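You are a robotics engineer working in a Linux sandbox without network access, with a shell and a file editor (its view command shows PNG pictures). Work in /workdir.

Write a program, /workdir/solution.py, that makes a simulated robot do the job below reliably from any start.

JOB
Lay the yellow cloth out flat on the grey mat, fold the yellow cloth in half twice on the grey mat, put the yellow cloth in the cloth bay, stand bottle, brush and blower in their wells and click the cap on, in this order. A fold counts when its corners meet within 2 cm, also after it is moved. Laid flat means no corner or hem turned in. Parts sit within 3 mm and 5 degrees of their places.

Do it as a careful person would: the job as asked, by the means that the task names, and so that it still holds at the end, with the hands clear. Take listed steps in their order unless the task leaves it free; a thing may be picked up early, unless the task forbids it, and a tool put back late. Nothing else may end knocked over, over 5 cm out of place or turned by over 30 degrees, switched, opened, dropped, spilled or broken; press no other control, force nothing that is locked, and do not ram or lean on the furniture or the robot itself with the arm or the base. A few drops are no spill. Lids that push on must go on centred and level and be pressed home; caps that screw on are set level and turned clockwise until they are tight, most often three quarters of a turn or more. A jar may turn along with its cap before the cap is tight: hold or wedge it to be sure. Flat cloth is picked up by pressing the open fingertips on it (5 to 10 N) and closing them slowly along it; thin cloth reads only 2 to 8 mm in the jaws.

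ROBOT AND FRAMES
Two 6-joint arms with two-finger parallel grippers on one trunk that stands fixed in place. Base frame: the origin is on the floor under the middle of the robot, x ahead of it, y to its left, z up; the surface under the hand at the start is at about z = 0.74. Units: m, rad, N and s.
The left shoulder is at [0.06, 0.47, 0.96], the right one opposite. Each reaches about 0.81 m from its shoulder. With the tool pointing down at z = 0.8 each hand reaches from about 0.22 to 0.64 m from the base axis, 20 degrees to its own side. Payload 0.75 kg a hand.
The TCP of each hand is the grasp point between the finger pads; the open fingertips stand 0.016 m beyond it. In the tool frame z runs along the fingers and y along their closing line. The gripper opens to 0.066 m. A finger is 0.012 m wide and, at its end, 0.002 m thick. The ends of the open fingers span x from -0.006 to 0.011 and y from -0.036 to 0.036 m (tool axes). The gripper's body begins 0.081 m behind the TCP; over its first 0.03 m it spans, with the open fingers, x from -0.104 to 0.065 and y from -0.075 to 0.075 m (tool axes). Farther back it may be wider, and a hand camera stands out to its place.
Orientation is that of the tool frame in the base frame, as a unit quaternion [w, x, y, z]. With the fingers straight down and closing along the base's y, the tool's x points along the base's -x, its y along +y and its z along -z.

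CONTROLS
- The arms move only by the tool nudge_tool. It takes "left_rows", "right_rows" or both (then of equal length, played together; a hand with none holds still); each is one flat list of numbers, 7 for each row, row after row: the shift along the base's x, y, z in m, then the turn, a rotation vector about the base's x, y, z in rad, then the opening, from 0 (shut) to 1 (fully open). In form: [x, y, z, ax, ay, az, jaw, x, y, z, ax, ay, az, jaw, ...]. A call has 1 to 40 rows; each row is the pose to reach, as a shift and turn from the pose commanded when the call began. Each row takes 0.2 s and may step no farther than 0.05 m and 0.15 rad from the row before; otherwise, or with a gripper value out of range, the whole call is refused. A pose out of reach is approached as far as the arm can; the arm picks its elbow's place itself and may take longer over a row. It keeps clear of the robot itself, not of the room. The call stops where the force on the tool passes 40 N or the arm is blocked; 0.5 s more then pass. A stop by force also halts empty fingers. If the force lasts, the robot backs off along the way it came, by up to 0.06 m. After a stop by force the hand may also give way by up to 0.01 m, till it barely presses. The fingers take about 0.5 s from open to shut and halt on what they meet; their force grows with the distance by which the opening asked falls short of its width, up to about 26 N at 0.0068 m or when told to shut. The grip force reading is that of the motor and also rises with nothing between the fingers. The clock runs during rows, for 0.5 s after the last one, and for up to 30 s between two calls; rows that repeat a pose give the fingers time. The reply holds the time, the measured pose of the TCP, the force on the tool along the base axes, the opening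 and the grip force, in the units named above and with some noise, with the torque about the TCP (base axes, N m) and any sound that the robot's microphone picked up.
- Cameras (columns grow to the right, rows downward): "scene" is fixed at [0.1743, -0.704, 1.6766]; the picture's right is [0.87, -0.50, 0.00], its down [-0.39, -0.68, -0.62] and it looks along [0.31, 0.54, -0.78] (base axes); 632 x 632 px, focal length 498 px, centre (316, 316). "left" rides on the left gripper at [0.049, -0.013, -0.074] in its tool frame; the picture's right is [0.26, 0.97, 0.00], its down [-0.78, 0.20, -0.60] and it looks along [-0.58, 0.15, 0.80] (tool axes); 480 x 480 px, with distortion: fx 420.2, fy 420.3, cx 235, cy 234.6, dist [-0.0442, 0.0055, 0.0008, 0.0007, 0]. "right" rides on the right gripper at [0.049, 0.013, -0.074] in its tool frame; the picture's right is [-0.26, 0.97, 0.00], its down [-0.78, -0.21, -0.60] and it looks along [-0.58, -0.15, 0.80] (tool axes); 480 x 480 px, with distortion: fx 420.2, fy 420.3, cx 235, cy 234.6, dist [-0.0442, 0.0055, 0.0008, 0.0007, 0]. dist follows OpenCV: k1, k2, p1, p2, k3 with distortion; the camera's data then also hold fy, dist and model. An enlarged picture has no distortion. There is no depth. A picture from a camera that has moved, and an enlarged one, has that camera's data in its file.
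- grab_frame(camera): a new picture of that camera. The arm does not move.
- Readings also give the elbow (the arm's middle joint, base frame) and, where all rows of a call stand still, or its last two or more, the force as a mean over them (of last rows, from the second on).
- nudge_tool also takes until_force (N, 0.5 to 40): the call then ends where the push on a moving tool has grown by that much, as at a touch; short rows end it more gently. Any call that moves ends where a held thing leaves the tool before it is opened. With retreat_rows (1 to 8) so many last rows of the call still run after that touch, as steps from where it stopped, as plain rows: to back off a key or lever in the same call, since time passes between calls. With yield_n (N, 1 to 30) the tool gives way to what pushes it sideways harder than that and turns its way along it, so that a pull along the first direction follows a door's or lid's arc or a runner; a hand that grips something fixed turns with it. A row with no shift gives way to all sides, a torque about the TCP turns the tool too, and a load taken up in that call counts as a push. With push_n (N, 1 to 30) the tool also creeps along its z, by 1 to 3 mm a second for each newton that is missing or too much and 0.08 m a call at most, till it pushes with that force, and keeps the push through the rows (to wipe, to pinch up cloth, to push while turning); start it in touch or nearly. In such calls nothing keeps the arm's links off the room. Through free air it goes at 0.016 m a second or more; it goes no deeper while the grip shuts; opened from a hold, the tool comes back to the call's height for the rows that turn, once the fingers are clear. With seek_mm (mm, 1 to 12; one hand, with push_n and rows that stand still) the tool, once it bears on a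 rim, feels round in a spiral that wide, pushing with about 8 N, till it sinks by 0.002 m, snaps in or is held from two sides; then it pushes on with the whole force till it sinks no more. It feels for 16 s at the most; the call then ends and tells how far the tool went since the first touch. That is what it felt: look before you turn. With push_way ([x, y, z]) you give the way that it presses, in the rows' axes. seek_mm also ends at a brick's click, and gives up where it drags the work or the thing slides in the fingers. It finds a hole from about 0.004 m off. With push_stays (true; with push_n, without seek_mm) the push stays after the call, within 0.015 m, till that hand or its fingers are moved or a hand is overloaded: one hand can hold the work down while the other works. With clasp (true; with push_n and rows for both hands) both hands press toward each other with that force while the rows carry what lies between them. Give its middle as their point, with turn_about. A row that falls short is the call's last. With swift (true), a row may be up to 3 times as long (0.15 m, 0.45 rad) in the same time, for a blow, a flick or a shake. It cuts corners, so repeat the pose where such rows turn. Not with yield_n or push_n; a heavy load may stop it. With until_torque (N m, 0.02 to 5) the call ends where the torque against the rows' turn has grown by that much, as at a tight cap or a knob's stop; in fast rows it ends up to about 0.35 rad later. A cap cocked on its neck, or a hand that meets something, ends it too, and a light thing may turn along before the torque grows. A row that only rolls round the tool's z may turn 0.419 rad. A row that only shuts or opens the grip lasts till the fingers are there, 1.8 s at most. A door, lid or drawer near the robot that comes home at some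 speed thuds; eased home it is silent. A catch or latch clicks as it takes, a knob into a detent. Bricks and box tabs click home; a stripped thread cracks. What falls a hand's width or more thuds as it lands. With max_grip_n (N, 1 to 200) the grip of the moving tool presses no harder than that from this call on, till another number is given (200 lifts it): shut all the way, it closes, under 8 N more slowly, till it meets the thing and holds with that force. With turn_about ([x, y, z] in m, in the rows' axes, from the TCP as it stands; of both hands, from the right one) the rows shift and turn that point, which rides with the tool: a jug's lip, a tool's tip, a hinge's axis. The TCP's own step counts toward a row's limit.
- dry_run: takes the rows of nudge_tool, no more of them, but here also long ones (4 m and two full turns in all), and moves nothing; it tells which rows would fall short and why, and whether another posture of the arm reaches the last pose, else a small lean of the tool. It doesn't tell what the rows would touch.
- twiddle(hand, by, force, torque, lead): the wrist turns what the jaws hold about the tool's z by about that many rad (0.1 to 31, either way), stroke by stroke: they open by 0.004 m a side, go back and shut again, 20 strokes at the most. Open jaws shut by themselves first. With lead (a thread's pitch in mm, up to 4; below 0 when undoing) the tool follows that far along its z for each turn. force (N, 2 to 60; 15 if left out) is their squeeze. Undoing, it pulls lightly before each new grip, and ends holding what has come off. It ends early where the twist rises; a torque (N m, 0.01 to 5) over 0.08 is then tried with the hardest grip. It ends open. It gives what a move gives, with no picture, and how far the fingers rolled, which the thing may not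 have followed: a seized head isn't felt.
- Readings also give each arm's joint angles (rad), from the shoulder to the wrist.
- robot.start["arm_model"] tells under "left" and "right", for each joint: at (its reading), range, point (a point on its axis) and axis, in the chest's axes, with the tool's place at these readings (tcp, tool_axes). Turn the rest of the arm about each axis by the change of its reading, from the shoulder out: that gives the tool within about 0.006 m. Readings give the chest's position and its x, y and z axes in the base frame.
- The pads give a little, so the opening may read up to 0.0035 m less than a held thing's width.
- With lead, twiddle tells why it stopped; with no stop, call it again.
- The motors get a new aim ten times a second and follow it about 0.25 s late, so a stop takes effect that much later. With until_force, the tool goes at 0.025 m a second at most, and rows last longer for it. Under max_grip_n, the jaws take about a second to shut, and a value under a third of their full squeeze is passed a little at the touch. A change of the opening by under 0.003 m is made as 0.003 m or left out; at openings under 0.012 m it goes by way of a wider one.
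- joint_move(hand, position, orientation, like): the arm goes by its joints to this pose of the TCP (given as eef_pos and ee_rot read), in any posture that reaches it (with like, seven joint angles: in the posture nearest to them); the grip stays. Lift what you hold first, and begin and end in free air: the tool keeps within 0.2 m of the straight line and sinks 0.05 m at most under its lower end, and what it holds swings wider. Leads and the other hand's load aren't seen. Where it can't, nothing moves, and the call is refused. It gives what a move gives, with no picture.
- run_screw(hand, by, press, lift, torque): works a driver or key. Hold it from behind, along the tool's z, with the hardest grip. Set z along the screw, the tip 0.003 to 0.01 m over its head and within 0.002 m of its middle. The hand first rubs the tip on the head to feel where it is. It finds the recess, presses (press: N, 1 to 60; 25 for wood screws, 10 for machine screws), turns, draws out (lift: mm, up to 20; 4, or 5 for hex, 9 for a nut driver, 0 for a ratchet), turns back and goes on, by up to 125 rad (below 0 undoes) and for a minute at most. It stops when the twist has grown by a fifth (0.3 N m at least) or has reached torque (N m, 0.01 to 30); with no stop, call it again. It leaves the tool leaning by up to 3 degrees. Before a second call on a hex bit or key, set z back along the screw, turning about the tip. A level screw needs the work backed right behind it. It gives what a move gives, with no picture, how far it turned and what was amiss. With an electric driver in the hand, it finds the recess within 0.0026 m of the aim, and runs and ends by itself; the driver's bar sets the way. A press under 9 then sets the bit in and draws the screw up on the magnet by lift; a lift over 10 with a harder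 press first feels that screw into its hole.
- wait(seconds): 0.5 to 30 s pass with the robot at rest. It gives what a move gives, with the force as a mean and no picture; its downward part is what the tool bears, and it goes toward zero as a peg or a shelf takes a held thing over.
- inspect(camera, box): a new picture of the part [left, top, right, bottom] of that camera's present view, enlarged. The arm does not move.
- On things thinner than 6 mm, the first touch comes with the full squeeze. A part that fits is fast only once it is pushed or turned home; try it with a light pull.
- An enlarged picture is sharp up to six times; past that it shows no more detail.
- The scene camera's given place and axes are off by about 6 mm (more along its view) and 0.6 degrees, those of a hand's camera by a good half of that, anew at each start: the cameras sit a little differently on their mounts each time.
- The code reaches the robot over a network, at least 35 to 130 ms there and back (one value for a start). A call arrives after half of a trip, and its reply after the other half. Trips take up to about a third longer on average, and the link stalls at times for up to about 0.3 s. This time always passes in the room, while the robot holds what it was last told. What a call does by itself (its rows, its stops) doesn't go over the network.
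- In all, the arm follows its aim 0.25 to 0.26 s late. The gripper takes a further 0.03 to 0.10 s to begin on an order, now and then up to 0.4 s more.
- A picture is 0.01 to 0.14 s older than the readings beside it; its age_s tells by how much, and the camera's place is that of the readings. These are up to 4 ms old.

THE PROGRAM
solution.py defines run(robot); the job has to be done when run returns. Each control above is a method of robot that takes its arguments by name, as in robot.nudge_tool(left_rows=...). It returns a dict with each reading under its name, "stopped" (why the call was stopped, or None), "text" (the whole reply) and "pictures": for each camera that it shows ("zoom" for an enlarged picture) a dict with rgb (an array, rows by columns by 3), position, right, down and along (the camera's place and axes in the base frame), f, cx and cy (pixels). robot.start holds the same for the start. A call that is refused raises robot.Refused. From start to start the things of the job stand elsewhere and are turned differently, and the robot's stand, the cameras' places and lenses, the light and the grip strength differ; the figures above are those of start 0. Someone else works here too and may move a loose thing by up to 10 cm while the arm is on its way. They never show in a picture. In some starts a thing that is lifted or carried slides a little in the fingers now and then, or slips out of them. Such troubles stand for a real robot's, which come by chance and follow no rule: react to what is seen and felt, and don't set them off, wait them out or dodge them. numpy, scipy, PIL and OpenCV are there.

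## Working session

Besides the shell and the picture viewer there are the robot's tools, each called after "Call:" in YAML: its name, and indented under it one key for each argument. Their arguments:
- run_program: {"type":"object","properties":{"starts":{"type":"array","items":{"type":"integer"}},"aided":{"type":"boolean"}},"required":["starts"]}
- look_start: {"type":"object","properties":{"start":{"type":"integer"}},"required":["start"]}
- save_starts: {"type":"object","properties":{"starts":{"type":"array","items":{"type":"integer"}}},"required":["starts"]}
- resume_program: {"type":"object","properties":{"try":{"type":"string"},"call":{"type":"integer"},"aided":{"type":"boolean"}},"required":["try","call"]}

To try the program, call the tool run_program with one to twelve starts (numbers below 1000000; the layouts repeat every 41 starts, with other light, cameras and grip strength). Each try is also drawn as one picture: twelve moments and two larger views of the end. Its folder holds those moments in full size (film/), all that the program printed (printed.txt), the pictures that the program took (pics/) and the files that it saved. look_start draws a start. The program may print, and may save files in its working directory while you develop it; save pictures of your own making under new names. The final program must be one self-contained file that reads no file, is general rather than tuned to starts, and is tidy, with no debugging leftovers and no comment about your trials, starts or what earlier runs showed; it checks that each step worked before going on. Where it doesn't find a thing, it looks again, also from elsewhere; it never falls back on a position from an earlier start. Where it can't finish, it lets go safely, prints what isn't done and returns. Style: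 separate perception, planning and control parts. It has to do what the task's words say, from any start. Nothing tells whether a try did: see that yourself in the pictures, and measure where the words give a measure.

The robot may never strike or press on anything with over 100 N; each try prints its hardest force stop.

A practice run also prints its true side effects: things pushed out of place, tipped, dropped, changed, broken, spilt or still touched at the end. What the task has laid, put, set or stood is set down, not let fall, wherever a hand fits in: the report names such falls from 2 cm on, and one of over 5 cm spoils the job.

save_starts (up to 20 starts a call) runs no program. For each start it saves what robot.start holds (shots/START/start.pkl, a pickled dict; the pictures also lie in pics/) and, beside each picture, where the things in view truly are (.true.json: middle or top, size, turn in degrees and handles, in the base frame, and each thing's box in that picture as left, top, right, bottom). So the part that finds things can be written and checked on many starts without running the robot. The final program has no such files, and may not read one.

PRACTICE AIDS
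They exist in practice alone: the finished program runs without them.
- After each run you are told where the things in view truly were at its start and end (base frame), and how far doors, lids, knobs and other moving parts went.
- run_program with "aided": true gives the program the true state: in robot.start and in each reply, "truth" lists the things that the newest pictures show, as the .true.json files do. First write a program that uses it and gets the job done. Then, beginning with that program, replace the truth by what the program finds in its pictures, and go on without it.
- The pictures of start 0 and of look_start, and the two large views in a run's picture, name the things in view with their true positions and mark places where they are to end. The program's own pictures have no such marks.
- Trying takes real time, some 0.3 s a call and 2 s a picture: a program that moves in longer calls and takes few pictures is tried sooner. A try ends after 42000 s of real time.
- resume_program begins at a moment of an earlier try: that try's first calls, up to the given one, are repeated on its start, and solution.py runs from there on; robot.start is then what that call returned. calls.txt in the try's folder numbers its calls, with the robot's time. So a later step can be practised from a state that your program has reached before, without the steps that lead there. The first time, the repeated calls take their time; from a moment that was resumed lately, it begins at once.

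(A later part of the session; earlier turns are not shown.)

```bash
cd /workdir; cat src/d_cloth.py
```

```text
# ======================================================================================================
# Perception: the leaflet and the cloth
# ======================================================================================================
def ground_grid(corner, shape, cell, z):
    return at_height(np.asarray(corner) + cell * np.stack(np.indices(shape), -1), z)


def top_view(view, ground, arms):
    """The colours that a picture has at these points, and where it shows them unhidden by the robot."""
    pixels = view.project(ground)
    clear = view.shows(ground, 2) & (sample(robot_mask(view, arms).astype(np.float32), pixels) < 0.01)
    return sample(view.colours(), pixels), clear


def is_yellow(colours):
    red, blue = colours[..., 0], colours[..., 1]
    return (blue < -0.36) & (red > -0.08) & (red < 0.45)


def far_corner(view, guess, way, outward):
    """The strip's far corner near a guess, as a hand sees it past the cloth that it holds; or None."""
    along, out = np.meshgrid(np.arange(-0.03, 0.03, 0.001), np.arange(-0.02, 0.04, 0.001))
    ground = at_height(guess + along[..., None] * way + out[..., None] * outward, TABLE + 0.005)
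    cloth = ndimage.binary_opening(is_yellow(sample(view.colours(), view.project(ground))) & view.shows(ground, 2))
    if cloth.sum() < 30:
        return None
    side = np.percentile(np.where(cloth, out, -1).max(0)[cloth.any(0)], 70)
    cloth &= out > side - 0.02
    return guess + side * outward + np.median(np.where(cloth, along, -1).max(1)[cloth.any(1)]) * way


def find_leaflet(views, calibration):
    """The frame at the middle of the leaflet's foot, with x into the leaflet; None if it is not seen."""
    cell, corner, shape = 0.005, np.array([-0.05, -0.6]), (120, 240)
    ground = calibration.mat(ground_grid(corner, shape, cell, TABLE))
    white, seen = np.zeros(shape, np.float32), np.zeros(shape, np.float32)
    for view in views:
        colours, clear = top_view(view, ground, calibration.arm)
        table = table_colour(colours[clear])
        if table is not None:
            red, blue, light = (colours - table).transpose(2, 0, 1)
            white += clear & (red > 0.1) & (blue < -0.1) & (blue > -0.6) & (light > 0.05)
            seen += clear
    white /= np.maximum(seen, 1)
    local = ground_grid(-cell * np.array([20, 52]), (41, 105), cell, 0.0)
    best = (0.25, None)
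    for yaw in np.radians(np.arange(-24, 25, 1.0)):
        x, y = (local @ rot_z(yaw))[..., :2].transpose(2, 0, 1)
        pattern = np.where((x > -0.02) & (x < 0.015) & (np.abs(y) < LEAFLET_HALF + 0.03), -1.0, 0.0)
        pattern[(x > 0) & (x < 0.015) & (np.abs(y) < LEAFLET_HALF)] = 1
        scores = cv2.matchTemplate(white, pattern.astype(np.float32), cv2.TM_CCORR) / (pattern > 0).sum()
        if scores.max() > best[0]:
            index = np.array(np.unravel_index(scores.argmax(), scores.shape))
            best = (scores.max(), calibration.mat @ Pose(at_height(corner + cell * (index + [20, 52]), 0.0), rot_z(yaw)))
    return best[1]


class Tip:
    """A point where the cloth's outline turns sharply; `angles` are taken over 12, 30 and 70 mm of the outline."""

    def __init__(self, index, point, out, angles):
        self.index, self.point, self.out, self.angles = index, point, out, angles
        near, middle, far = np.degrees(angles)
        self.square = near < 125 and abs(middle - 90) < 22 and far > 65
        sharp = np.clip((150 - near) / 45, 0.1, 1)
        self.score = sharp * np.clip((135 - middle) / 35, 0.05, 1) * np.clip((150 - far) / 50, 0.2, 1)
        self.depth = np.interp(middle, [50, 80], [0.014, 0.018])  # how far in it is pinched, and with what opening
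        self.opening = np.clip(2 * self.depth * np.tan(min(angles[1], 2.0) / 2) + 0.016, 0.028, 0.046)


class Outline:
    """The cloth's outline on a level plane: what is yellow in every picture that shows it."""
    CELL, CORNER, SHAPE = 0.002, np.array([0.17, -0.75]), (360, 720)

    def __init__(self, views, calibration, z=TABLE + 0.002, detail=None):
        """With `detail`, only the surroundings of that point are traced, on a finer grid."""
        if detail is not None:
            self.CELL, self.CORNER, self.SHAPE = 0.0005, detail[:2] - 0.04, (160, 160)
        ground = ground_grid(self.CORNER, self.SHAPE, self.CELL, z)
        on_table = calibration.mat.inv()(ground)[..., 0] > -MAT_HALF - 0.022
        seen, cloth, vivid = np.zeros(self.SHAPE, bool), on_table, np.zeros(self.SHAPE, bool)
        for view in views:
            colours, clear = top_view(view, ground, calibration.arm)
            yellow = is_yellow(colours)
            seen, cloth, vivid = seen | clear, cloth & (yellow | ~clear), vivid | (clear & yellow & (colours[..., 1] < -0.7))
        labels, count = ndimage.label(ndimage.binary_closing(cloth & seen))
        sizes = ndimage.sum(vivid, labels, np.arange(1, count + 1))
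        self.found = count > 0 and sizes.max() > 25
        if not self.found:
            return
        self.mask = ndimage.binary_fill_holes(labels == sizes.argmax() + 1)
        self.area = self.mask.sum() * self.CELL ** 2
        self.centre = ground[self.mask].mean(0)
        contours = cv2.findContours(self.mask.astype(np.uint8), cv2.RETR_EXTERNAL, cv2.CHAIN_APPROX_NONE)[0]
        cells = max(contours, key=len)[:, 0, ::-1]
        rim = ndimage.gaussian_filter1d(cells.astype(float), 0.8, axis=0, mode="wrap")
        lengths = np.r_[0, np.cumsum(norm(np.diff(np.vstack([rim, rim[:1]]), axis=0)))]
        rim = resample(np.vstack([rim, rim[:1]]), np.interp(np.arange(0, lengths[-1], 1.0), lengths, np.arange(len(lengths))))
        self.known = ~ndimage.binary_dilation(~seen, iterations=3)[tuple(np.round(rim).astype(int).T)]
        self.points = at_height(self.CORNER + self.CELL * rim, TABLE)
        self.angles = [self.inner_angles(reach) for reach in (0.012, 0.03, 0.07)]
        self.tips = self.find_tips()

    def inner_angles(self, reach):
        steps = int(round(reach / self.CELL))
        back, on = (unit(np.roll(self.points, s, 0) - self.points) for s in (steps, -steps))
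        return np.arctan2(np.cross(on, back)[:, 2], (on * back).sum(1)) % (2 * np.pi), back, on

    def tip_at(self, index):
        _, back, on = self.angles[1]
        return Tip(index, self.points[index], -unit(back[index] + on[index]), [angles[0][index] for angles in self.angles])

    def find_tips(self):
        near, middle, _ = (angles[0] for angles in self.angles)
        turn = near + 0.5 * middle
        clear = ndimage.minimum_filter1d(self.known, 7, mode="wrap")
        peaks = (turn == ndimage.minimum_filter1d(turn, 17, mode="wrap")) & (near < 2.55) & (middle < 2.6) & clear
        return [self.tip_at(index) for index in np.flatnonzero(peaks)]

    def tip_near(self, point):
        """The best tip near a point, or else the nearest place on the outline."""
        near = [tip for tip in self.tips if norm(tip.point - at_height(point, TABLE)) < 0.04]
        return max(near, key=lambda tip: tip.score) if near else self.tip_at(norm(self.points - point).argmin())

    def tip_towards(self, way):
        return self.tip_near(self.points[(self.points @ way).argmax()])

    def gaps(self):
        """The middle of each stretch of the outline that no picture showed, the longest first."""
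        labels, count = ndimage.label(~self.known)
        stretches = sorted((self.points[labels == k + 1] for k in range(count)), key=len, reverse=True)
        return [stretch.mean(0) for stretch in stretches if len(stretch) > 4]

    def offset(self, point, outward, reach=0.02):
        """How far outside of a point the outline runs, over `reach` to each side of it; None if it is not seen there."""
        offsets = (self.points[self.known] - point if self.found else np.zeros((0, 3))) @ np.column_stack([outward, np.cross(UP, outward)])
        near = (np.abs(offsets) < [0.028, reach]).all(1)
        return np.median(offsets[near, 0]) if near.sum() > 0.5 * reach / self.CELL else None

    def corner(self, guess, a, b):
        """Where the edges that face the directions a and b meet, near a guess; None if they are not seen there."""
        offsets = [self.offset(guess - 0.03 * other, outward) for outward, other in ((a, b), (b, a))]
        return None if None in offsets else guess + offsets[0] * a + offsets[1] * b

    def bluntness(self, corner):
        """The sharpest angle near a corner; None if it is not all seen. A turned-in corner leaves two blunt ones."""
        near = norm(self.points - corner) < 0.024 if self.found else np.zeros(0, bool)
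        return self.inner_angles(0.005)[0][near].min() if near.sum() > 20 and self.known[near].all() else None

    def between(self, a, b):
        """The outline from tip a to tip b, counter-clockwise."""
        return np.roll(self.points, -a.index, 0)[:(b.index - a.index) % len(self.points) + 1]


class Sheet:
    """Four straight edges fitted to an outline. Corners: near right, far right, far left, near left."""

    def __init__(self, outline):
        points = outline.points[outline.known]
        box = at_height(cv2.boxPoints(cv2.minAreaRect(points[:, :2].astype(np.float32))), TABLE)
        corners = box[np.argsort([bearing(corner - box.mean(0)) for corner in box])]
        for _ in range(3):
            starts, ways = corners, unit(np.roll(corners, -1, 0) - corners)
            offsets = np.einsum("nkj,kj->nk", points[:, None] - starts, np.cross(ways, UP))
            owner, lines = np.abs(offsets).argmin(1), []
            for k in range(4):
                side = points[owner == k] if (owner == k).sum() > 5 else np.roll(corners, -k, 0)[:2]
                vx, vy, x, y = cv2.fitLine((side[:, :2] * 1000).astype(np.float32), cv2.DIST_HUBER, 1.5, 0.01, 0.001)[:, 0]
                lines.append(np.cross([x / 1000, y / 1000, 1], [vx, vy, 0]))
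            meetings = np.cross(np.roll(lines, 1, 0), lines)
            if np.abs(meetings[:, 2]).min() > 0.5:
                corners = at_height(meetings[:, :2] / meetings[:, 2:], TABLE)
        self.corners, self.centre = corners, corners.mean(0)
        self.sides = norm(np.roll(corners, -1, 0) - corners)  # right, far, left, near
        self.across = unit(corners[2] + corners[3] - corners[0] - corners[1])
        self.ahead = np.cross(self.across, UP)
        self.ragged = np.abs(offsets).min(1).max()  # the outline's largest departure from the edges
        self.blunt = np.array([norm(points - corner).min() for corner in corners])  # what each corner lacks

    def excess(self, deep, wide):
        """How far the outline is from that of evenly folded cloth of this size."""
        return max(np.abs(self.sides - [deep, wide, deep, wide]).max(), 1.4 * self.ragged)


class Square:
    """What the whole cloth would cover, laid along as much of the outline as it can be; it may be a little skew.

    Corners: near right, far right, far left, near left. The rim has 16 places from each corner on."""

    def __init__(self, outline, trusted=np.zeros(3)):
        """The edge that faces the direction `trusted` is preferred."""
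        points, middles = outline.points[outline.known] - outline.centre, np.arange(-0.08, 0.08, 0.001)

        def two_edges(angle):
            along = points @ heading(angle) - middles[:, None]
            beyond = np.abs(along) - CLOTH_SIDE / 2 + 0.002
            scores = (np.exp(-(beyond / 0.005) ** 2) * (1 + 0.3 * np.sign(along) * (heading(angle) @ trusted))
                      - np.clip(beyond / 0.008 - 1, 0, 1)).sum(1)
            return scores.max(), angle, middles[scores.argmax()]
        yaw = max(np.radians(np.arange(-45, 45, 1.5)), key=lambda angle: two_edges(angle)[0] + two_edges(angle + np.pi / 2)[0])
        scores, angles, offsets = np.transpose([max(two_edges(yaw + quarter + more) for more in np.radians(np.arange(-5, 5.1, 0.25)))
                                                for quarter in (0, np.pi / 2)])
        self.support = scores.sum() * outline.CELL / (4 * CLOTH_SIDE)  # the share of its rim that the outline follows
        signs = np.array([[-1, -1], [1, -1], [1, 1], [-1, 1]])
        self.corners = outline.centre + at_height((offsets + CLOTH_SIDE / 2 * signs) @ np.linalg.inv([heading(a)[:2] for a in angles]).T, 0)
        self.corners[:, 2] = TABLE
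        self.pose = Pose(self.corners.mean(0), rot_z(angles.mean() - np.pi / 4))
        self.skew = angles[1] - angles[0] - np.pi / 2  # above zero, the near right and far left corners are too far apart
        self.rim = np.linspace(self.corners, np.roll(self.corners, -1, 0), 16, endpoint=False).transpose(1, 0, 2).reshape(-1, 3)
        self.lack = norm(self.rim[:, None] - outline.points).min(1)  # how far each place on the rim is from the cloth

    def faults(self, allowed):
        """The corners, and the worst place of each edge between them, where cloth is lacking."""
        edges = [first + 3 + self.lack[first + 3:first + 14].argmax() for first in (0, 16, 32, 48)]
        return ([place for place in (0, 16, 32, 48) if self.lack[place] > allowed + 0.001]
                + [place for place in edges if self.lack[place] > allowed and 3 < place % 16 < 13])

    def outward(self, place):
        corner = 16 * (place // 16)
        return unit((self.rim[place] if place == corner else self.rim[corner + 8]) - self.pose.p)
```

```bash
cd /workdir; cat src/l_plan_cloth.py
```

```text
# ======================================================================================================
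# Planning: holding and laying the cloth
# ======================================================================================================
LEANS = np.array([LEVEL] + [size * heading(k * np.pi / 6) for size in np.arange(0.08, 1.15, 0.08) for k in range(12)])


class Hold:
    """Where the fingertips are, the bearing that the hand faces, and the level vector that its fingers lean to."""

    def __init__(self, tip, facing, lean=LEVEL):
        self.tip, self.facing, self.lean = np.asarray(tip, float), facing, lean
        turn = rot_exp(np.cross(lean, UP)) @ tool_turn(facing)
        self.pose = Pose(self.tip - turn @ TIP, turn)

    @staticmethod
    def of(hand, pose):
        level = at_height(pose.r[:, 2], 0)
        lean = unit(level) * np.arctan2(norm(level), -pose.r[2, 2])
        home = bearing(pose.p - SHOULDER[hand])
        facing = bearing(-rot_exp(np.cross(UP, lean)) @ pose.r[:, 0])
        return Hold(pose(TIP), home + wrap(facing - home), lean)

    def at(self, tip, lean=None):
        return Hold(tip, self.facing, self.lean if lean is None else lean)

    def towards(self, other, t):
        return Hold(*(a + t * (b - a) for a, b in zip((self.tip, self.facing, self.lean), (other.tip, other.facing, other.lean))))


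def plan_pinch(room, hand, point, facing, slop=0.0, turn=0.0, joints=None, both_ways=True):
    """A hold with both fingertips level at the point, and its cost; None if there is none.

    The hand faces `facing` or its opposite within `slop`, and must be able to turn by `turn` afterwards."""
    home, options = bearing(point - SHOULDER[hand]), []
    for flip in (0, np.pi) if both_ways else (0,):
        for off in 0.15 * np.arange(-int(slop / 0.15), int(slop / 0.15) + 1):
            roll = wrap(facing + flip + off - home)
            twist = 0.12 * (abs(roll) + abs(roll + turn)) + 2 * max(0, abs(roll) - 2.2, abs(roll + turn) - 2.2)
            options += [(2 * abs(off) + abs(tilt) + twist, home + roll, tilt) for tilt in np.arange(-0.6, 0.85, 0.1)]
    for cost, facing, tilt in sorted(options):
        hold = Hold(point, facing, tilt * heading(facing))
        if all(room.admits(hand, pose, 0.045, 0.008, joints) is not None for pose in (hold.pose, hover_over(hold))):
            return hold, cost
    return None


def hover_over(hold):
    return hold.pose.shifted(-0.05 * hold.pose.r[:, 2])


def plan_tip_pinch(room, hand, tip, turn=0.0, joints=None):
    """Pinch a tip from its two sides: a ridge that runs out to a corner does not curl it."""
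    return plan_pinch(room, hand, tip.point - tip.depth * tip.out, bearing(tip.out), 0.95, turn, joints)


def plan_fold_pinches(room, points, turn, flips=(0, np.pi)):
    """Holds at two points that close across the line between them, leaned apart as far as the arms need."""
    inward = {hand: SIDE[hand] * unit(points["left"] - points["right"]) for hand in HANDS}
    options = {hand: [] for hand in HANDS}
    for hand, point in points.items():
        home = bearing(point - SHOULDER[hand])
        for roll in (wrap(bearing(inward[hand]) + flip - home) for flip in flips):
            twist = 0.12 * (abs(roll) + abs(roll + turn)) + 2 * max(0, abs(roll) - 2.4, abs(roll + turn) - 2.2)
            for lean in np.arange(-0.2, 0.95, 0.1):
                hold = Hold(point, home + roll, lean * inward[hand])
                ends = [room.admits(hand, pose, 0.04, 0.008) for pose in (hold.pose, hover_over(hold))]
                if all(q is not None for q in ends):
                    options[hand].append((twist + (2 if hand == "left" else 1) * (abs(lean) + lean ** 2), hold, ends[0]))
    for left, right in sorted(product(*options.values()), key=lambda pair: pair[0][0] + pair[1][0]):
        if room.arms_apart({"left": left[2], "right": right[2]}) >= ARM_GAP + 0.015:
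            return {"left": left[1], "right": right[1]}
    raise Failed("the cloth is out of reach")


def clear_hold(room, hand, hold, last=LEVEL, joints=None):
    """The hold, leaned no more than reach and clearance need; with the added lean and the joint readings."""
    for extra in LEANS[np.argsort(norm(LEANS) + 0.5 * norm(LEANS - last))]:
        leaned = hold.at(hold.tip, hold.lean + extra)
        q = room.admits(hand, leaned.pose, 0.022, 0.008, joints)
        if q is not None:
            return leaned, extra, q
    raise Failed(f"the {hand} hand cannot hold the cloth there")


def blend(first, last, t):
    """Holds on the way between two stages; two hands swing round their middle."""
    holds = {hand: first[hand].towards(hold, t) for hand, hold in last.items()}
    if len(holds) == 1:
        return holds
    a, b, now = (at_height(stage["left"].tip - stage["right"].tip, 0) for stage in (first, last, holds))
    line = heading(bearing(a) + t * wrap(bearing(b) - bearing(a))) * ((1 - t) * norm(a) + t * norm(b))
    return {hand: hold.at(hold.tip - SIDE[hand] * (line - now) / 2) for hand, hold in holds.items()}


def plan_carry(room, joints, stages):
    """Poses that take the hands from their joint readings through stages of holds."""
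    last = {hand: Hold.of(hand, room.calibration.arm[hand].tool(joints[hand])) for hand in stages[0]}
    poses, extras = {hand: [] for hand in last}, {hand: LEVEL for hand in last}
    for stage in stages:
        steps = 1 + int(max(max(norm(hold.tip - last[hand].tip) / 0.04, abs(hold.facing - last[hand].facing) / 0.25)
                            for hand, hold in stage.items()))
        for t in np.arange(1, steps + 1) / steps:
            holds = blend(last, stage, t)
            middle = np.mean([hold.tip for hold in holds.values()], 0)
            for apart in np.arange(0, 0.9, 0.12):
                found = {hand: clear_hold(room, hand, hold.at(hold.tip, hold.lean + apart * unit(at_height(middle - hold.tip, 0))),
                                          extras[hand], joints if len(holds) == 1 else None) for hand, hold in holds.items()}
                if len(holds) == 1 or room.arms_apart({hand: found[hand][2] for hand in HANDS}) >= ARM_GAP:
                    break
            for hand, (hold, extras[hand], _) in found.items():
                poses[hand].append(hold.pose)
        last = stage
    return poses


def lay_stages(ends, way, length, travel, trail, fullness=1.6):
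    """Stages that lay cloth, hanging `length` below the fingertips, along `way` and keep it taut meanwhile.

    Towards the end the fingers lean back at the cloth by `trail`."""
    angles = np.linspace(0, np.pi / 2, 9)
    curve = [(0.0, 1 + 0.03 / length)] + [(0.06 + 0.94 * np.sin(a) ** (2 / fullness), abs(np.cos(a)) ** (2 / fullness)) for a in angles]
    return [{hand: end.at(end.tip - travel * (1 - along) * way + high * length * UP, end.lean - trail * max(0, 1 - high) * way)
             for hand, end in ends.items()} for along, high in curve]


def can_hold(room, holds):
    try:
        return all(clear_hold(room, hand, hold) for hand, hold in holds.items())
    except Failed:
        return False


def edge_turn(tips):
    """The turn that brings the edge between the hands' tips across the robot."""
    return wrap(np.pi / 2 - bearing(tips["left"].point - tips["right"].point))


def freshness(tip, worn, turned=False):
    """Corners that were just held are pleated, or folded if the cloth was turned over, and better left to hang."""
    return 1.0 if all(norm(tip.point - point) > 0.06 for point in worn) else 0.3 if turned else 0.75 if tip.square else 0.45


def edge_candidates(outline, worn, turned):
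    """Pairs of tips, each with how likely they end one edge of the cloth and are good to hold."""
    pairs = []
    for a, b in permutations(outline.tips, 2):
        edge, span = outline.between(a, b), norm(b.point - a.point)
        if (0.23 if outline.area < 0.45 * CLOTH_SIDE ** 2 else 0.17) < span < 0.345 and len(edge) * outline.CELL < 1.5 * span:
            bulge = np.abs((edge - a.point) @ np.cross(unit(b.point - a.point), UP)).max()
            ends = np.prod([tip.score * (1 + 0.3 * tip.square) * freshness(tip, worn, turned) for tip in (a, b)])
            pairs.append((ends * np.clip((span - 0.05) / 0.24, 0, 1) * np.exp(-(bulge / 0.055) ** 2), a, b))
    return [pair for pair in pairs if pair[0] > 0.07]


def first_corner(room, outline, worn):
    """The hand and the tip to draw a heap out by. Of an untouched heap, the tip that sticks out most at its near side."""
    options = []
    for tip, hand in product(outline.tips, HANDS):
        plan = plan_tip_pinch(room, hand, tip)
        if plan and worn:
            options.append((tip.score * freshness(tip, worn) * np.exp(-0.3 * plan[1]) * (1.3 if hand == "right" else 1), hand, tip))
        elif plan:
            sticks_out = (tip.point - outline.centre) @ heading(2.8)
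            options.append((np.sqrt(tip.score) * np.exp(sticks_out / 0.04) * (1.3 if hand == "left" else 1), hand, tip))
    if not options:
        raise Failed("no corner of the cloth is in reach")
    return max(options, key=lambda option: option[0])[1:]


def second_corner(room, outline, held, joints, hung):
    """The tip for the left hand, while the right holds cloth that trails from it; or None.

    The end of the near hem is preferred. Once the cloth has hung, its farthest point is a corner for certain."""
    held, options = at_height(held, TABLE), []
    farthest = outline.tip_near(outline.points[norm(outline.points - held).argmax()])
    for tip in outline.tips + [farthest] if hung else [outline.tip_towards(heading(2.65))]:
        apart = norm(tip.point - held)
        plan = apart > 0.13 and plan_tip_pinch(room, "left", tip, 0.0, joints)
        if plan:
            worth = np.sqrt(tip.score) * np.exp(-(max(0, apart - 0.27) / 0.06) ** 2) * np.interp((tip.point - held)[0], [0.04, 0.12], [1, 0.35])
            options.append(((max(worth, 0.55) if tip is farthest or not hung else worth) * np.exp(-0.3 * plan[1]), tip))
    return max((option for option in options if option[0] > 0.03), key=lambda option: option[0], default=(0, None))[1]


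def apex_candidates(outline, ends):
    """With two opposite corners lying at `ends`: each of them with the point that lies farthest off their line."""
    offsets = (outline.points - ends[0]) @ np.cross(unit(ends[1] - ends[0]), UP)
    ends = [outline.tip_near(end) for end in ends]
    apexes = [outline.tip_near(outline.points[k]) for k in (offsets.argmin(), offsets.argmax()) if abs(offsets[k]) > 0.06]
    return [(abs(offsets[apex.index]) * (0.5 + apex.score) * (0.5 + end.score), apex, end)
            for apex in apexes for end in ends if 0.15 < norm(apex.point - end.point) < 0.345]


def leads_ahead(left, right, centre):
    """Whether the edge between two points is the cloth's far one, once it is turned across the robot."""
    return np.cross(left - right, centre - right)[2] > 0


def choose_pair(room, candidates, centre):
    """The best of the pairs of tips that the hands can take, by hand; or None. A near edge gives the longer lays."""
    best = (0.0, None)
    for quality, a, b in sorted(candidates, key=lambda pair: -pair[0]):
        for tips in ({"left": a, "right": b}, {"left": b, "right": a}):
            turn = edge_turn(tips)
            worth = quality * (0.62 if leads_ahead(tips["left"].point, tips["right"].point, centre) else 1)
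            if abs(turn) < 2.0 and worth > best[0]:
                plans = [plan_tip_pinch(room, hand, tip, turn) for hand, tip in tips.items()]
                if None not in plans and room.arms_apart({hand: room.calibration.arm[hand].joints(plan[0].pose)
                                                          for hand, plan in zip(tips, plans)}) > ARM_GAP:
                    value = worth * np.exp(-0.12 * (abs(turn) + plans[0][1] + plans[1][1]))
                    best = max(best, (value, tips), key=lambda option: option[0])
    return best[1]


def side_candidates(outline, square, worn, turned):
    """The ends of each side of a cloth that lies about square, with how good they are to hold."""
    tips = [outline.tip_near(outline.points[norm(outline.points - corner).argmin()]) for corner in square.corners]
    worth = [np.exp(-norm(tip.point - corner) / 0.03 - min(lack, 0.025) / 0.03) * freshness(tip, worn, turned)
             for tip, corner, lack in zip(tips, square.corners, square.lack[::16])]
    return [(worth[k - 1] * worth[k], tips[k - 1], tips[k]) for k in range(4)]


def plan_stroke(room, hand, start, end, leaning=LEVEL):
    """Holds for the shut fingertips at both ends of a stroke, leaned about as asked; or None."""
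    home = bearing(start - SHOULDER[hand])
    facing = home + wrap(bearing(end - start) + np.pi / 2 - home, np.pi)
    for lean in leaning + LEANS[norm(LEANS + leaning) < 0.9]:
        first, last = Hold(start, facing, lean), Hold(end, facing, lean)
        if all(room.admits(hand, pose, 0.0, 0.005) is not None for hold in (last, first) for pose in (hold.pose, hover_over(hold))):
            return first, last
    return None


def plan_pin(room, hand, points, leaning):
    """A hold for the shut fingertips to keep the cloth down with, at the first of the points in reach; or None."""
    strokes = (plan_stroke(room, hand, point, point + 1e-4 * LEFTWARD, leaning) for point in points)
    return next((stroke[0] for stroke in strokes if stroke), None)


def stroke_start(outline, square, corner):
    """Where a fingertip has a firm hold on the cloth beside a corner."""
    return outline.points[norm(outline.points - square.corners[corner]).argmin()] - 0.028 * square.outward(16 * corner)


def plan_drag(room, outline, square, middle):
    """Strokes beside the two leading corners that draw the cloth ahead or back, until it lies squared up at `middle`."""
    mat, way, strokes = room.calibration.mat, np.sign((middle - square.pose.p)[0]), {}
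    for hand, corner in zip(HANDS, (2, 1) if way > 0 else (3, 0)):
        start = stroke_start(outline, square, corner)
        end = middle + mat.r @ ([way * CLOTH_SIDE / 2, -SIDE[hand] * (CLOTH_SIDE / 2 + 0.001), 0] + square.pose.r.T @ (start - square.corners[corner]))
        options = (plan_stroke(room, hand, start - inset * AHEAD, end - inset * AHEAD) for inset in way * np.arange(0, 0.06, 0.006))
        strokes[hand] = next((stroke for stroke in options if stroke), None)
    if None in strokes.values():
        raise Failed("the cloth's corners are out of reach")
    return strokes


def plan_sweep(room, square, place):
    """A hand and its holds, open along the diagonal, from behind a corner that is turned in to its tip; or None."""
    corner, out = square.rim[place], square.outward(place)
    length = np.clip(2 * square.lack[place] + 0.016, 0.052, 0.1)
    for hand, inset in product(HANDS if corner[1] > square.pose.p[1] else HANDS[::-1], (0.03, 0.036)):
        plan = plan_pinch(room, hand, corner - inset * out, bearing(out) + np.pi / 2, 0.3)
        if plan:
            first = plan[0].at(plan[0].tip - length * out)
            if all(room.admits(hand, pose, 0.035, 0.008) is not None for pose in (first.pose, hover_over(first))):
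                return hand, first, plan[0]
    return None


def plan_unskew(room, outline, square, skew):
    """Strokes that draw two opposite corners apart, so far as to take this much skew out of the cloth."""
    length, strokes = CLOTH_SIDE * abs(skew) / np.sqrt(8), {}
    for hand, corner in zip(HANDS, (3, 1) if skew > 0 else (2, 0)):
        start, out = stroke_start(outline, square, corner), square.outward(16 * corner)
        options = (plan_stroke(room, hand, start - inset * AHEAD, start + length * out - inset * AHEAD) for inset in np.arange(0, 0.08, 0.008))
        strokes[hand] = next((stroke for stroke in options if stroke), None)
    if None in strokes.values():
        raise Failed("the cloth's corners are out of reach")
    return strokes


class Clamp:
    """A hand that comes from the side, for a grip on the cloth's two faces.

    The fingers lean by `lean` to the bearing `azimuth`; with `roll` at a quarter turn, one is over the other."""

    def __init__(self, tip, azimuth, lean, roll):
        self.tip, self.azimuth, self.lean, self.roll = tip, azimuth, lean, roll
        self.pose = Hold(tip, azimuth + roll, lean * heading(azimuth)).pose

    @staticmethod
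    def of(hand, pose):
        hold = Hold.of(hand, pose)
        return Clamp(hold.tip, bearing(hold.lean), norm(hold.lean), wrap(hold.facing - bearing(hold.lean)))


class Scoop:
    """The way of a clamp's lower fingertip in under an edge, near the end of a strip that runs along `way`."""

    def __init__(self, edge, inward, way, opening, depth, lean=0.8, slant=0.15):
        self.edge, self.inward, self.way, self.opening, self.depth = edge, inward, way, opening, depth
        self.lean, self.slant, self.along = lean, slant, np.cos(slant) * inward - np.sin(slant) * way

    def pose(self, depth, height):
        """With the lower fingertip so far inside the edge, and so high over the table."""
        upper = np.cos(self.lean) * self.along + np.sin(self.lean) * UP
        tip = at_height(self.edge + depth * self.inward, TABLE + height) + (self.opening / 2 + 0.002) * upper
        return Clamp(tip, bearing(self.along), self.lean, np.sign(np.cross(self.inward, self.way)[2]) * np.pi / 2).pose

    @property
    def hover(self):
        return self.pose(-0.025, 0.035)


def plan_scoop(room, hand, *place):
    """The scoop with the first lean and slant that the arm can make."""
    for slant, lean in product((0.15, 0.0, 0.3, -0.15, -0.3), (0.8, 0.7)):
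        scoop = Scoop(*place, lean, slant)
        if all(room.admits(hand, pose, scoop.opening, 0.0) is not None
               for pose in (scoop.pose(-0.016, 0.003), scoop.pose(scoop.depth, 0.003), scoop.hover)):
            return scoop
    raise Failed("the cloth's edge is out of reach")


def plan_lean_over(room, hand, tip, scoop):
    """The pose of a clamp like that of a scoop, with its fingertips at a point; leaned as far as the arm can."""
    for lean, slant in product((0.8, 0.7, 0.6), (0.0, 0.15, -0.15, 0.3, -0.3)):
        pose = Clamp(tip, bearing(np.cos(slant) * scoop.inward - np.sin(slant) * scoop.way), lean,
                     np.sign(np.cross(scoop.inward, scoop.way)[2]) * np.pi / 2).pose
        if room.admits(hand, pose, 0.004, 0.0) is not None:
            return pose
    raise Failed("the cloth's edge is out of reach")


def flip_poses(first, last, count=16):
    """Poses on a high arc from one clamp to another, rolling over on the way."""
    poses = []
    for t in np.arange(1, count + 1) / count:
        cosine, sine = np.cos(np.pi * t), abs(np.sin(np.pi * t))
        along, high = 0.5 - 0.5 * np.sign(cosine) * abs(cosine) ** 1.54, sine ** 1.54
        rolled = 0.5 + 0.5 * np.sign(2 * t - 1) * abs(2 * t - 1) ** 1.3
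        poses.append(Clamp(first.tip + along * (last.tip - first.tip) + (0.5 * high * norm(last.tip - first.tip) + 0.006 * sine) * UP,
                           first.azimuth + along * wrap(last.azimuth - first.azimuth),
                           first.lean + t * (last.lean - first.lean) + 0.3 * high, first.roll + rolled * (last.roll - first.roll)).pose)
    return poses


def plan_flip(room, hand, q, tip, scoop):
    """Poses that take a clamp from the joint readings q to `tip` and turn it over, as fully as the arm can; or None."""
    arm = room.calibration.arm[hand]
    first = Clamp.of(hand, arm.tool(q))
    options = product(np.arange(-0.1, 0.75, 0.1), (0.75, 0.85, 0.95, 1.05), np.arange(0, 0.75, 0.1))
    for slant, lean, short in sorted(options, key=lambda how: abs(how[0] - scoop.slant) + 0.5 * abs(how[1] - 0.85) + 0.8 * how[2]):
        last = Clamp(tip, bearing(np.cos(slant) * scoop.inward + np.sin(slant) * scoop.way), lean,
                     first.roll + np.sign(first.roll) * (np.pi - short))
        end = arm.joints(last.pose)
        if end is None or abs(end[5]) > 2.85 or arm.joints(last.pose.shifted(0.015 * unit(at_height(tip - SHOULDER[hand], 0)))) is None:
            continue
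        if room.clearance(hand, end, 0.02) > 0.003:
            poses = flip_poses(first, last)
            path = straight_path(arm, q, poses)
            if path is not None and min(room.clearance(hand, step, 0.003) for step in path[::2]) > 0:
                return poses
    return None


def plan_flips(room, joints, scoops, goal):
    """Poses that turn both clamps over, the left one to a goal; and how far the strip must first be drawn back for that."""
    arms, way, across = room.calibration.arm, scoops["right"].way, scoops["right"].inward
    tools = {hand: arms[hand].tool(joints[hand]) for hand in HANDS}
    line = tools["right"](TIP) - tools["left"](TIP)
    tips = {"left": at_height(goal, TABLE + 0.014),
            "right": at_height(goal + (line @ across + 0.002) * across - (line @ way) * way, TABLE + 0.022)}
    for back in np.arange(0, 0.04, 0.012):
        starts = {hand: arms[hand].joints(tools[hand].shifted(-back * way), joints[hand]) for hand in HANDS}
        flips = {hand: q is not None and plan_flip(room, hand, q, tips[hand] - back * way, scoops[hand]) for hand, q in starts.items()}
        if all(flips.values()):
            return back, flips
    raise Failed("the strip's far end is out of reach")


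def plan_edge_pinch(room, hand, edge, inward, opening):
    """A hold with one fingertip on the table before a thick edge, and the other on top of the cloth."""
    home = bearing(edge - SHOULDER[hand])
    facing = home + wrap(bearing(inward) + np.pi / 2 - home, np.pi)
    for tilt in sorted(np.arange(-0.5, 0.7, 0.1), key=abs):
        hold = Hold(edge + (opening / 2 - 0.008) * inward + 0.003 * UP, facing, (0.02 + 0.006 / opening) * inward + tilt * heading(facing))
        if all(room.admits(hand, pose, opening, 0.005) is not None for pose in (hold.pose.shifted(0.03 * inward), hover_over(hold), hold.pose)):
            return hold
    raise Failed("the cloth's edge is out of reach")


def room_ahead(room, ys, gap):
    """How far ahead cloth may come at these places across the robot, with a gap to the leaflet."""
    normal, foot = room.leaflet.r[:, 0], room.leaflet.p
    return min(foot[0] - (gap + (y - foot[1]) * normal[1]) / normal[0] for y in ys)


def cloth_place(room, way):
    """The farthest (way 1) or nearest (-1) place for the flat cloth's middle: on the mat, and where both hands reach."""
    mat = room.calibration.mat
    y = mat.p[1] + np.clip(0.3 * (-0.055 - mat.p[1]), -0.022, 0.022)
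    reached = SHOULDER["left"][0] + np.sqrt(0.69 ** 2 - (SHOULDER["left"][1] - y - CLOTH_SIDE / 2 + 0.02) ** 2) + 0.03
    far = min(mat.p[0] + 0.03, max(mat.p[0] - 0.022, reached - CLOTH_SIDE / 2),
              room_ahead(room, y + CLOTH_SIDE / 2 * np.array([1, -1]), 0.018) - CLOTH_SIDE / 2)
    return np.array([max(far, mat.p[0] - 0.029) if way > 0 else mat.p[0] - 0.034, y, TABLE])


def near_place(room):
    """The place for the flat cloth's middle at which the hands reach all of its corners."""
    return np.array([max(room.calibration.mat.p[0] - 0.062, 0.392), -0.005, TABLE])


def lay_places(room, way, last):
    """Where the middle between the hands may end a lay along `way`, with the length of their way there; the best first.

    Only a lay that may be the `last` needs to end on the mat."""
    mat = room.calibration.mat
    if way[0] < 0:
        y, x = cloth_place(room, -1)[1] if last else -0.02, max(mat.p[0] - 0.185, 0.258)
        return [(np.array([x, y, 0]), min(0.34, room_ahead(room, (y - 0.15, y + 0.15), 0.01) - x))]
    y = np.clip(-0.04, mat.p[1] - 0.03, mat.p[1] + 0.045)
    return [(np.array([x, y, 0]), x - 0.262) for x in min(0.605, room_ahead(room, (y - 0.15, y + 0.15), 0.04)) - np.arange(0, 0.08, 0.015)]


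def draw_goal(room, square, way, length):
    """Where to draw the cloth to; for a draw of this length back towards the robot it may leave the mat."""
    goal = cloth_place(room, way)
    if way < 0:
        goal[0] = max(min(goal[0], square.pose.p[0] - length), goal[0] - 0.028, 0.392)
    return goal


def strip_place(room):
    """Where the middle of the first fold is to lie, for the strip to be on the mat and both its ends in reach."""
    mat = room.calibration.mat
    y = min(-0.125, mat.p[1] + 0.048)
    x = min(0.44, room_ahead(room, (y, y + CLOTH_SIDE / 2), 0.035) - CLOTH_SIDE / 2)
    return np.array([max(x, mat.p[0] - 0.04, 0.405), y, TABLE])


def plan_shake(room, sheet, corner):
    """A hold for the right hand on top of folded cloth, as near to one of its corners as it can come."""
    inward = unit(sheet.centre - sheet.corners[corner])
    for inset in np.arange(0.035, 0.16, 0.01):
        point = sheet.corners[corner] + inset * inward
        in_bay = np.abs(room.case.inv()(point)[:2]).max() < BAY_HALF
        plan = plan_pinch(room, "right", at_height(point, (BAY_FLOOR if in_bay else TABLE) + 0.002), bearing(inward), 1.6)
        if plan:
            return plan[0]
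    raise Failed("the cloth is out of reach")


def stow_stages(room, hold):
    """Stages that draw the folded cloth, closed corner first, over the case's wall and turn it square in the bay.

    Its closed edges meet the wall at a slant and ride up on it, and its open edges trail."""
    case = room.case
    start, passed = case.inv()(hold.tip), (max(room.leaflet.p[1] - LEAFLET_HALF, case.p[1] + BAY_HALF), hold.tip[1] + 0.1)
    far = np.clip(room_ahead(room, passed, 0.125) - case.p[0], 0.02, 0.055)
    way = [(0.45 * start[0] + 0.55 * far, 0.7 * start[1] + 0.042, -0.015, 1.3, 0.8), (far, 0.37 * start[1] + 0.088, -0.005, 1.7, 0.8),
           (far, 0.14, 0.012, 1.6, 0.75), (0.5 * far + 0.025, 0.06, 0.012, 1.5, 0.7), (0.012, 0.001, 0.008, 1.0, 0.6), (-0.051, -0.052, -0.012, 0.8, 0.4)]
    yaw, roll = bearing(case.r[:, 0]), hold.facing - bearing(hold.lean)
    return [{"right": Hold(case([x, y, CASE_TOP + z]), yaw + azimuth + roll, lean * heading(yaw + azimuth))} for x, y, z, azimuth, lean in way]
```

```bash
cd /workdir; cat src/m_control.py; cat dev/f2stage.py; cat dev/runner.py
```

```text
# ======================================================================================================
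# Control: moving the arms and taking pictures
# ======================================================================================================
class Rig:
    """The robot. It follows paths of joint readings, with each joint's aim led by its sag and friction."""
    ROW_TIME, ROW_SHIFT, ROW_TURN, CALL_ROWS = 0.2, 0.048, 0.145, 40
    LEAD = 0.9  # the share of a joint's friction by which its aim leads it

    def __init__(self, robot):
        self.robot = robot
        self.calibration = self.room = None
        self.slack = {hand: np.zeros(6) for hand in HANDS}  # where each aim lies within its joint's friction, -1 to 1
        self.load = {hand: None for hand in HANDS}
        self.sounds = []
        self.read(robot.start)
        self.jaw = {hand: float(np.clip(self.opening[hand] / JAW_SPAN, 0, 1)) for hand in HANDS}

    def read(self, reply):
        self.reply, self.clock = reply, reply["clock"]
        self.listen(reply)
        self.joints = {hand: read_joints(hand, reply) for hand in HANDS}
        if "commanded pose is now the measured one" in (reply.get("stopped") or ""):
            self.slack = {hand: -np.divide(*servo_lead(hand, self.joints[hand])) / self.LEAD for hand in HANDS}
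        self.opening = {hand: reply[hand + "_opening"] for hand in HANDS}
        self.force = {hand: np.array(reply.get(hand + "_mean force", reply[hand + "_wrist_force"])) for hand in HANDS}

    def listen(self, reply):
        if reply.get("heard"):
            self.sounds.append(str(reply["heard"]))

    def arm(self, hand):
        return self.calibration.arm[hand] if self.calibration else ArmModel(hand, np.zeros(18))

    def tool(self, hand):
        return self.arm(hand).tool(self.joints[hand])

    def tip(self, hand):
        return self.tool(hand)(TIP)

    def view(self, camera, picture):
        view = View(camera, picture, self.joints, self.opening)
        if self.calibration:
            view.pose = self.calibration.camera_pose(view)
        return view

    def look(self, camera, box=None):
        if box is None:
            reply = self.robot.grab_frame(camera=camera)
        else:
            reply = self.robot.inspect(camera=camera, box=[int(round(edge)) for edge in box])
        self.listen(reply)
        return self.view(camera, next(iter(reply["pictures"].values())))

    def magnify(self, view, point):
        """An enlarged picture of a point that the camera's last picture shows."""
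        middle = np.clip(view.project(point), 40, view.size - 41)
        return self.look(view.camera, [*(middle - 40), *(middle + 40)])

    def wait(self, seconds):
        self.read(self.robot.wait(seconds=seconds))

    def bend(self, hand):
        """Take an arm out of its fully stretched posture, in which the tool cannot be steered: raise it, then let the forearm down."""
        for step in ([0, -0.45, 0, 0, 0, 0], [0, 0.06, 0.6, 0, -0.25, 0]):
            q = self.joints[hand] + step
            pose, angles = forward(hand, q), q * [SIDE[hand], 1, 1, SIDE[hand], 1, SIDE[hand]]
            self.read(self.robot.joint_move(hand=hand, position=pose.p.tolist(), like=np.insert(angles, 2, 0).tolist(),
                                            orientation=np.roll(Rotation.from_matrix(pose.r).as_quat(), 1).tolist()))

    def aim(self, hand, q):
        sag, friction = servo_lead(hand, q)
        return q + sag + self.LEAD * friction * self.slack[hand]

    def timed(self, paths, speed):
        """The paths at one point a row, eased in and out."""
        costs = []
        for hand, path in paths.items():
            poses = [forward(hand, q) for q in path]
            gaps = np.array([a.gap(b) for a, b in zip(poses, poses[1:])])
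            costs += [gaps[:, 0] / speed, gaps[:, 1] / min(0.65, 8 * speed), np.abs(np.diff(path, axis=0)).max(1) / 0.9]
        clock = np.r_[0, np.cumsum(np.max(costs, 0) / self.ROW_TIME + 1e-6)]
        ramp = 2.5 if speed > 0.06 else 1.0
        for count in range(1, 2000):
            pace = np.minimum(1, np.minimum(np.arange(count) + 1, count - np.arange(count)) / ramp)
            if pace.sum() >= clock[-1]:
                break
        places = np.interp(np.cumsum(pace) / pace.sum() * clock[-1], clock, np.arange(len(clock)))
        return {hand: resample(path, places) for hand, path in paths.items()}

    def play(self, tracks, jaws=None, **options):
        """Send the hands through joint readings, one a row. `jaws`: an opening for each row, by hand."""
        count = len(next(iter(tracks.values())))
        aims = {}
        for hand, track in tracks.items():
            last = self.joints[hand]
            aims[hand] = [np.r_[self.aim(hand, last), self.jaw[hand]]]
            for q, jaw in zip(track, (jaws or {}).get(hand, [self.jaw[hand]] * count)):
                self.slack[hand] = np.clip(self.slack[hand] + (q - last) / 0.0012, -1, 1)
                aims[hand].append(np.r_[self.aim(hand, q), jaw])
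                last = q
        places = [0.0]
        for k in range(count):
            gaps = np.array([forward(hand, rows[k]).gap(forward(hand, rows[k + 1])) for hand, rows in aims.items()])
            pieces = int((gaps / [self.ROW_SHIFT, self.ROW_TURN]).max()) + 1
            places += list(k + np.arange(1, pieces + 1) / pieces)
        aims = {hand: resample(rows, places) for hand, rows in aims.items()}
        for first in range(0, len(places) - 1, self.CALL_ROWS):
            rows = {}
            for hand, part in aims.items():
                origin = forward(hand, part[first])
                rows[hand] = [(pose.p - origin.p, rot_log(pose.r @ origin.r.T), row[6])
                              for row in part[first + 1:first + 1 + self.CALL_ROWS] for pose in [forward(hand, row)]]
            if self.send(rows, **options):
                break
        return self.reply["stopped"]

    def send(self, rows, **options):
        """One call with rows of (shift, turn, opening) by hand. Gives why it was stopped, or None."""
        flat = {hand + "_rows": [float(v) for shift, turn, jaw in part for v in (*shift, *turn, np.clip(jaw, 0, 1))]
                for hand, part in rows.items()}
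        self.read(self.robot.nudge_tool(**flat, **options))
        for hand, part in rows.items():
            self.jaw[hand] = float(part[-1][2])
        return self.reply["stopped"]

    def follow(self, paths, speed=0.2, hold=0, jaws=None, **options):
        """Follow paths together; `jaws` are openings taken up on the way."""
        tracks = {hand: np.vstack([track] + [track[-1]] * hold) for hand, track in self.timed(stretch_paths(paths), speed).items()}
        rows = {hand: [jaw] * len(tracks[hand]) for hand, jaw in (jaws or {}).items()}
        return self.play(tracks, rows, **options)

    def glide(self, poses, speed=0.15, **options):
        """Move along straight lines. `poses`: for each hand a list of the same length."""
        last, counts = {hand: self.tool(hand) for hand in poses}, []
        for stage in zip(*poses.values()):
            counts.append(max(steps_between(last[hand], pose) for hand, pose in zip(poses, stage)))
            last = dict(zip(poses, stage))
        paths = {hand: straight_path(self.arm(hand), self.joints[hand], way, counts) for hand, way in poses.items()}
        if any(path is None for path in paths.values()):
            raise Failed("a pose is out of reach")
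        return self.follow(paths, speed, **options)

    def shift(self, shifts, speed, jaws=None):
        """Shift each hand by the first of its shifts that it can reach; failing that, as far as the arm gets."""
        poses = {hand: next(([pose] for by in options for pose in [self.tool(hand).shifted(by)]
                             if straight_path(self.arm(hand), self.joints[hand], [pose]) is not None), None)
                 for hand, options in shifts.items()}
        try:
            if None not in poses.values():
                return self.glide(poses, speed, jaws=jaws)
        except Failed:
            pass
        return self.send({hand: [(t * options[0], LEVEL, (jaws or self.jaw)[hand]) for t in np.linspace(0.2, 1, 5)]
                          for hand, options in shifts.items()})

    def withdraw(self, hands, by=0.055):
        """Draw the hands back along their fingers, and towards their shoulders if reach demands it."""
        self.shift({hand: [by * (share * unit(at_height(SHOULDER[hand] - tool.p, 0)) - tool.r[:, 2]) for share in np.arange(0, 1.6, 0.2)]
                    for hand in hands for tool in [self.tool(hand)]}, 0.08)

    def route(self, goals):
        """Stages of paths to the goals: both hands at once if they pass each other, else one after the other."""
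        choices = [tee(free_paths(self.room, hand, self.joints[hand], goal, self.opening[hand], self.load[hand]), 1)[0]
                   for hand, goal in goals.items()]
        least = min(0.02, self.room.arms_apart(self.joints) - 0.003, self.room.arms_apart({**self.joints, **goals}) - 0.003)
        for count in (1, None):
            for paths in product(*(islice(copy(choice), count) for choice in choices)):
                paths = dict(zip(goals, paths))
                for groups in ([list(goals)], [[hand] for hand in goals], [[hand] for hand in reversed(goals)]):
                    joints, stages, gap = dict(self.joints), [], np.inf
                    for group in groups:
                        stages.append(stretch_paths({hand: paths[hand] for hand in group}))
                        for step in zip(*stages[-1].values()):
                            joints.update(zip(group, step))
                            gap = min(gap, self.room.arms_apart(joints))
                    if gap >= least:
                        return stages
        return None

    def travel(self, goals, speed=0.22, jaws=None, **options):
        """Go to joint readings by a free way, if need be by way of the resting poses."""
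        if not goals:
            return
        stages = self.route(goals)
        for hand in goals:
            detour = None if stages else self.route({hand: resting_joints(self.room, hand)})
            if detour:
                self.follow(detour[0], speed)
                stages = self.route(goals)
        if not stages:
            raise Failed("the arms have no free way")
        for stage in stages:
            if self.follow(stage, speed, jaws={hand: jaw for hand, jaw in (jaws or {}).items() if hand in stage}, **options):
                raise Failed("an arm was stopped on its way: " + self.reply["stopped"])

    def settle(self, poses, within=0.001, tries=4):
        """Correct the hands' poses in free air until they are there."""
        for _ in range(tries):
            goals = {hand: self.arm(hand).joints(pose, self.joints[hand]) for hand, pose in poses.items()
                     if np.dot(self.tool(hand).gap(pose), [1, 0.06]) > within}
            goals = {hand: np.array([q, q]) for hand, q in goals.items() if q is not None}
            if not goals:
                break
            self.play(goals)

    def grip(self, jaws, rows=1, **options):
        """Bring the jaws to these openings, evenly over so many rows, with the arms still."""
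        return self.send({hand: [(np.zeros(3), np.zeros(3), value) for value in np.linspace(self.jaw[hand], jaw, rows + 1)[1:]]
                          for hand, jaw in jaws.items()}, **options)

    def sight(self, targets, distance, **how):
        """Pictures of a target from each named hand."""
        goals = {}
        for hand, target in targets.items():
            others = {**self.joints, **goals} if goals or len(targets) == 1 else None
            goal = plan_view(self.room, hand, target, distance, others, load=self.load[hand], **how)
            if goal is not None:
                goals[hand] = goal
        return self.look_from(goals)

    def look_from(self, goals):
        """Take the hands to these joint readings, and a picture from each."""
        self.travel(goals, hold=1, jaws={hand: 1.0 for hand in goals if self.load[hand] is None})
        return [self.learn(hand) for hand in goals]

    def learn(self, hand):
        """A picture from a hand. As long as the case is untouched, it also improves the calibration."""
        view = self.look(hand)
        if self.room.pushed_case is None:
            self.calibration.add(view)
        return view

    def rest(self, *hands):
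        self.travel({hand: resting_joints(self.room, hand) for hand in hands})
import re,glob,ast,sys,numpy as np
A=[]
for pat in sys.argv[1:]:
  for f in sorted(glob.glob(f'/workdir/runs/{pat}_*/log.txt')):
    L=[l.split('] ',1)[-1] for l in open(f)]; M=[]; out=''
    g=lambda key,l: np.array(ast.literal_eval(re.search(key+r' (\[.*?\]\]|\[[^\[]*?\])',l)[1] if re.search(key+r' \[\[',l) else re.search(key+r' (\[.*?\])',l)[1]))
    for l in L:
        if l.startswith('F1 far/near'): M=[]; out='F1 '+''.join(re.findall(r'\[.*?\]',l)[:2]).replace(' ','').ljust(22)
        elif l.startswith('meet'): M.append((re.search(r'miss (None|\[.*?\])',l)[1].replace(' ',''),g('true',l),g('near-far',l)))
        elif l.startswith('down far'): D=g('near',l).mean(0)-g('far',l).mean(0)
        elif l.startswith('out far'): O=g('near',l).mean(0)-g('far',l).mean(0)
        elif l.startswith('F2 max') and M:
            print(f.split('/')[-2].replace('_start','_').ljust(7),out,'seen',M[0][0].ljust(9),'true %3d %3d'%tuple(M[0][1]),'| first %3d %3d'%tuple(M[0][2][:2]),'n',len(M),'down %3d %3d'%tuple(D[:2]),'out %3d %3d'%tuple(O[:2]),'max',l.split()[2]); A.append(np.r_[M[0][2][:2],D[:2],O[:2]]); M=[]
  if A: A=np.array(A); print(pat,'median',np.median(A,0),'mad',np.round(1.48*np.median(np.abs(A-np.median(A,0)),0),1)); A=[]
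import sys; sys.path.insert(0,'/workdir/dev')
from devrun import *
def run(robot):
    seed=seed_of(); name=None
    for f in sorted(glob.glob(f'/workdir/queue/{seed}_*.py')):
        try: os.rename(f,f+'.taken'); name=f; break
        except OSError: pass
    code=open(name+'.taken').read() if name else open('/workdir/queue/all.py').read()
    open('job.py','w').write(code); print(name,time.strftime('%X'))
    d=Log(robot); rig=Rig(robot); G=dict(globals(),d=d,rig=rig,robot=robot,seed=seed,rng=np.random.default_rng(seed))
    try: exec(compile(open('/workdir/dev/jobs.py').read(),'jobs.py','exec'),G); exec(compile(code,'job.py','exec'),G)
    except Exception as e:
        d.P('ERR',[(f.filename.split("/")[-1],f.lineno) for f in traceback.extract_tb(sys.exc_info()[2])[1:] if 'devrun' not in f.filename],repr(e))
    finally: d.save()
```

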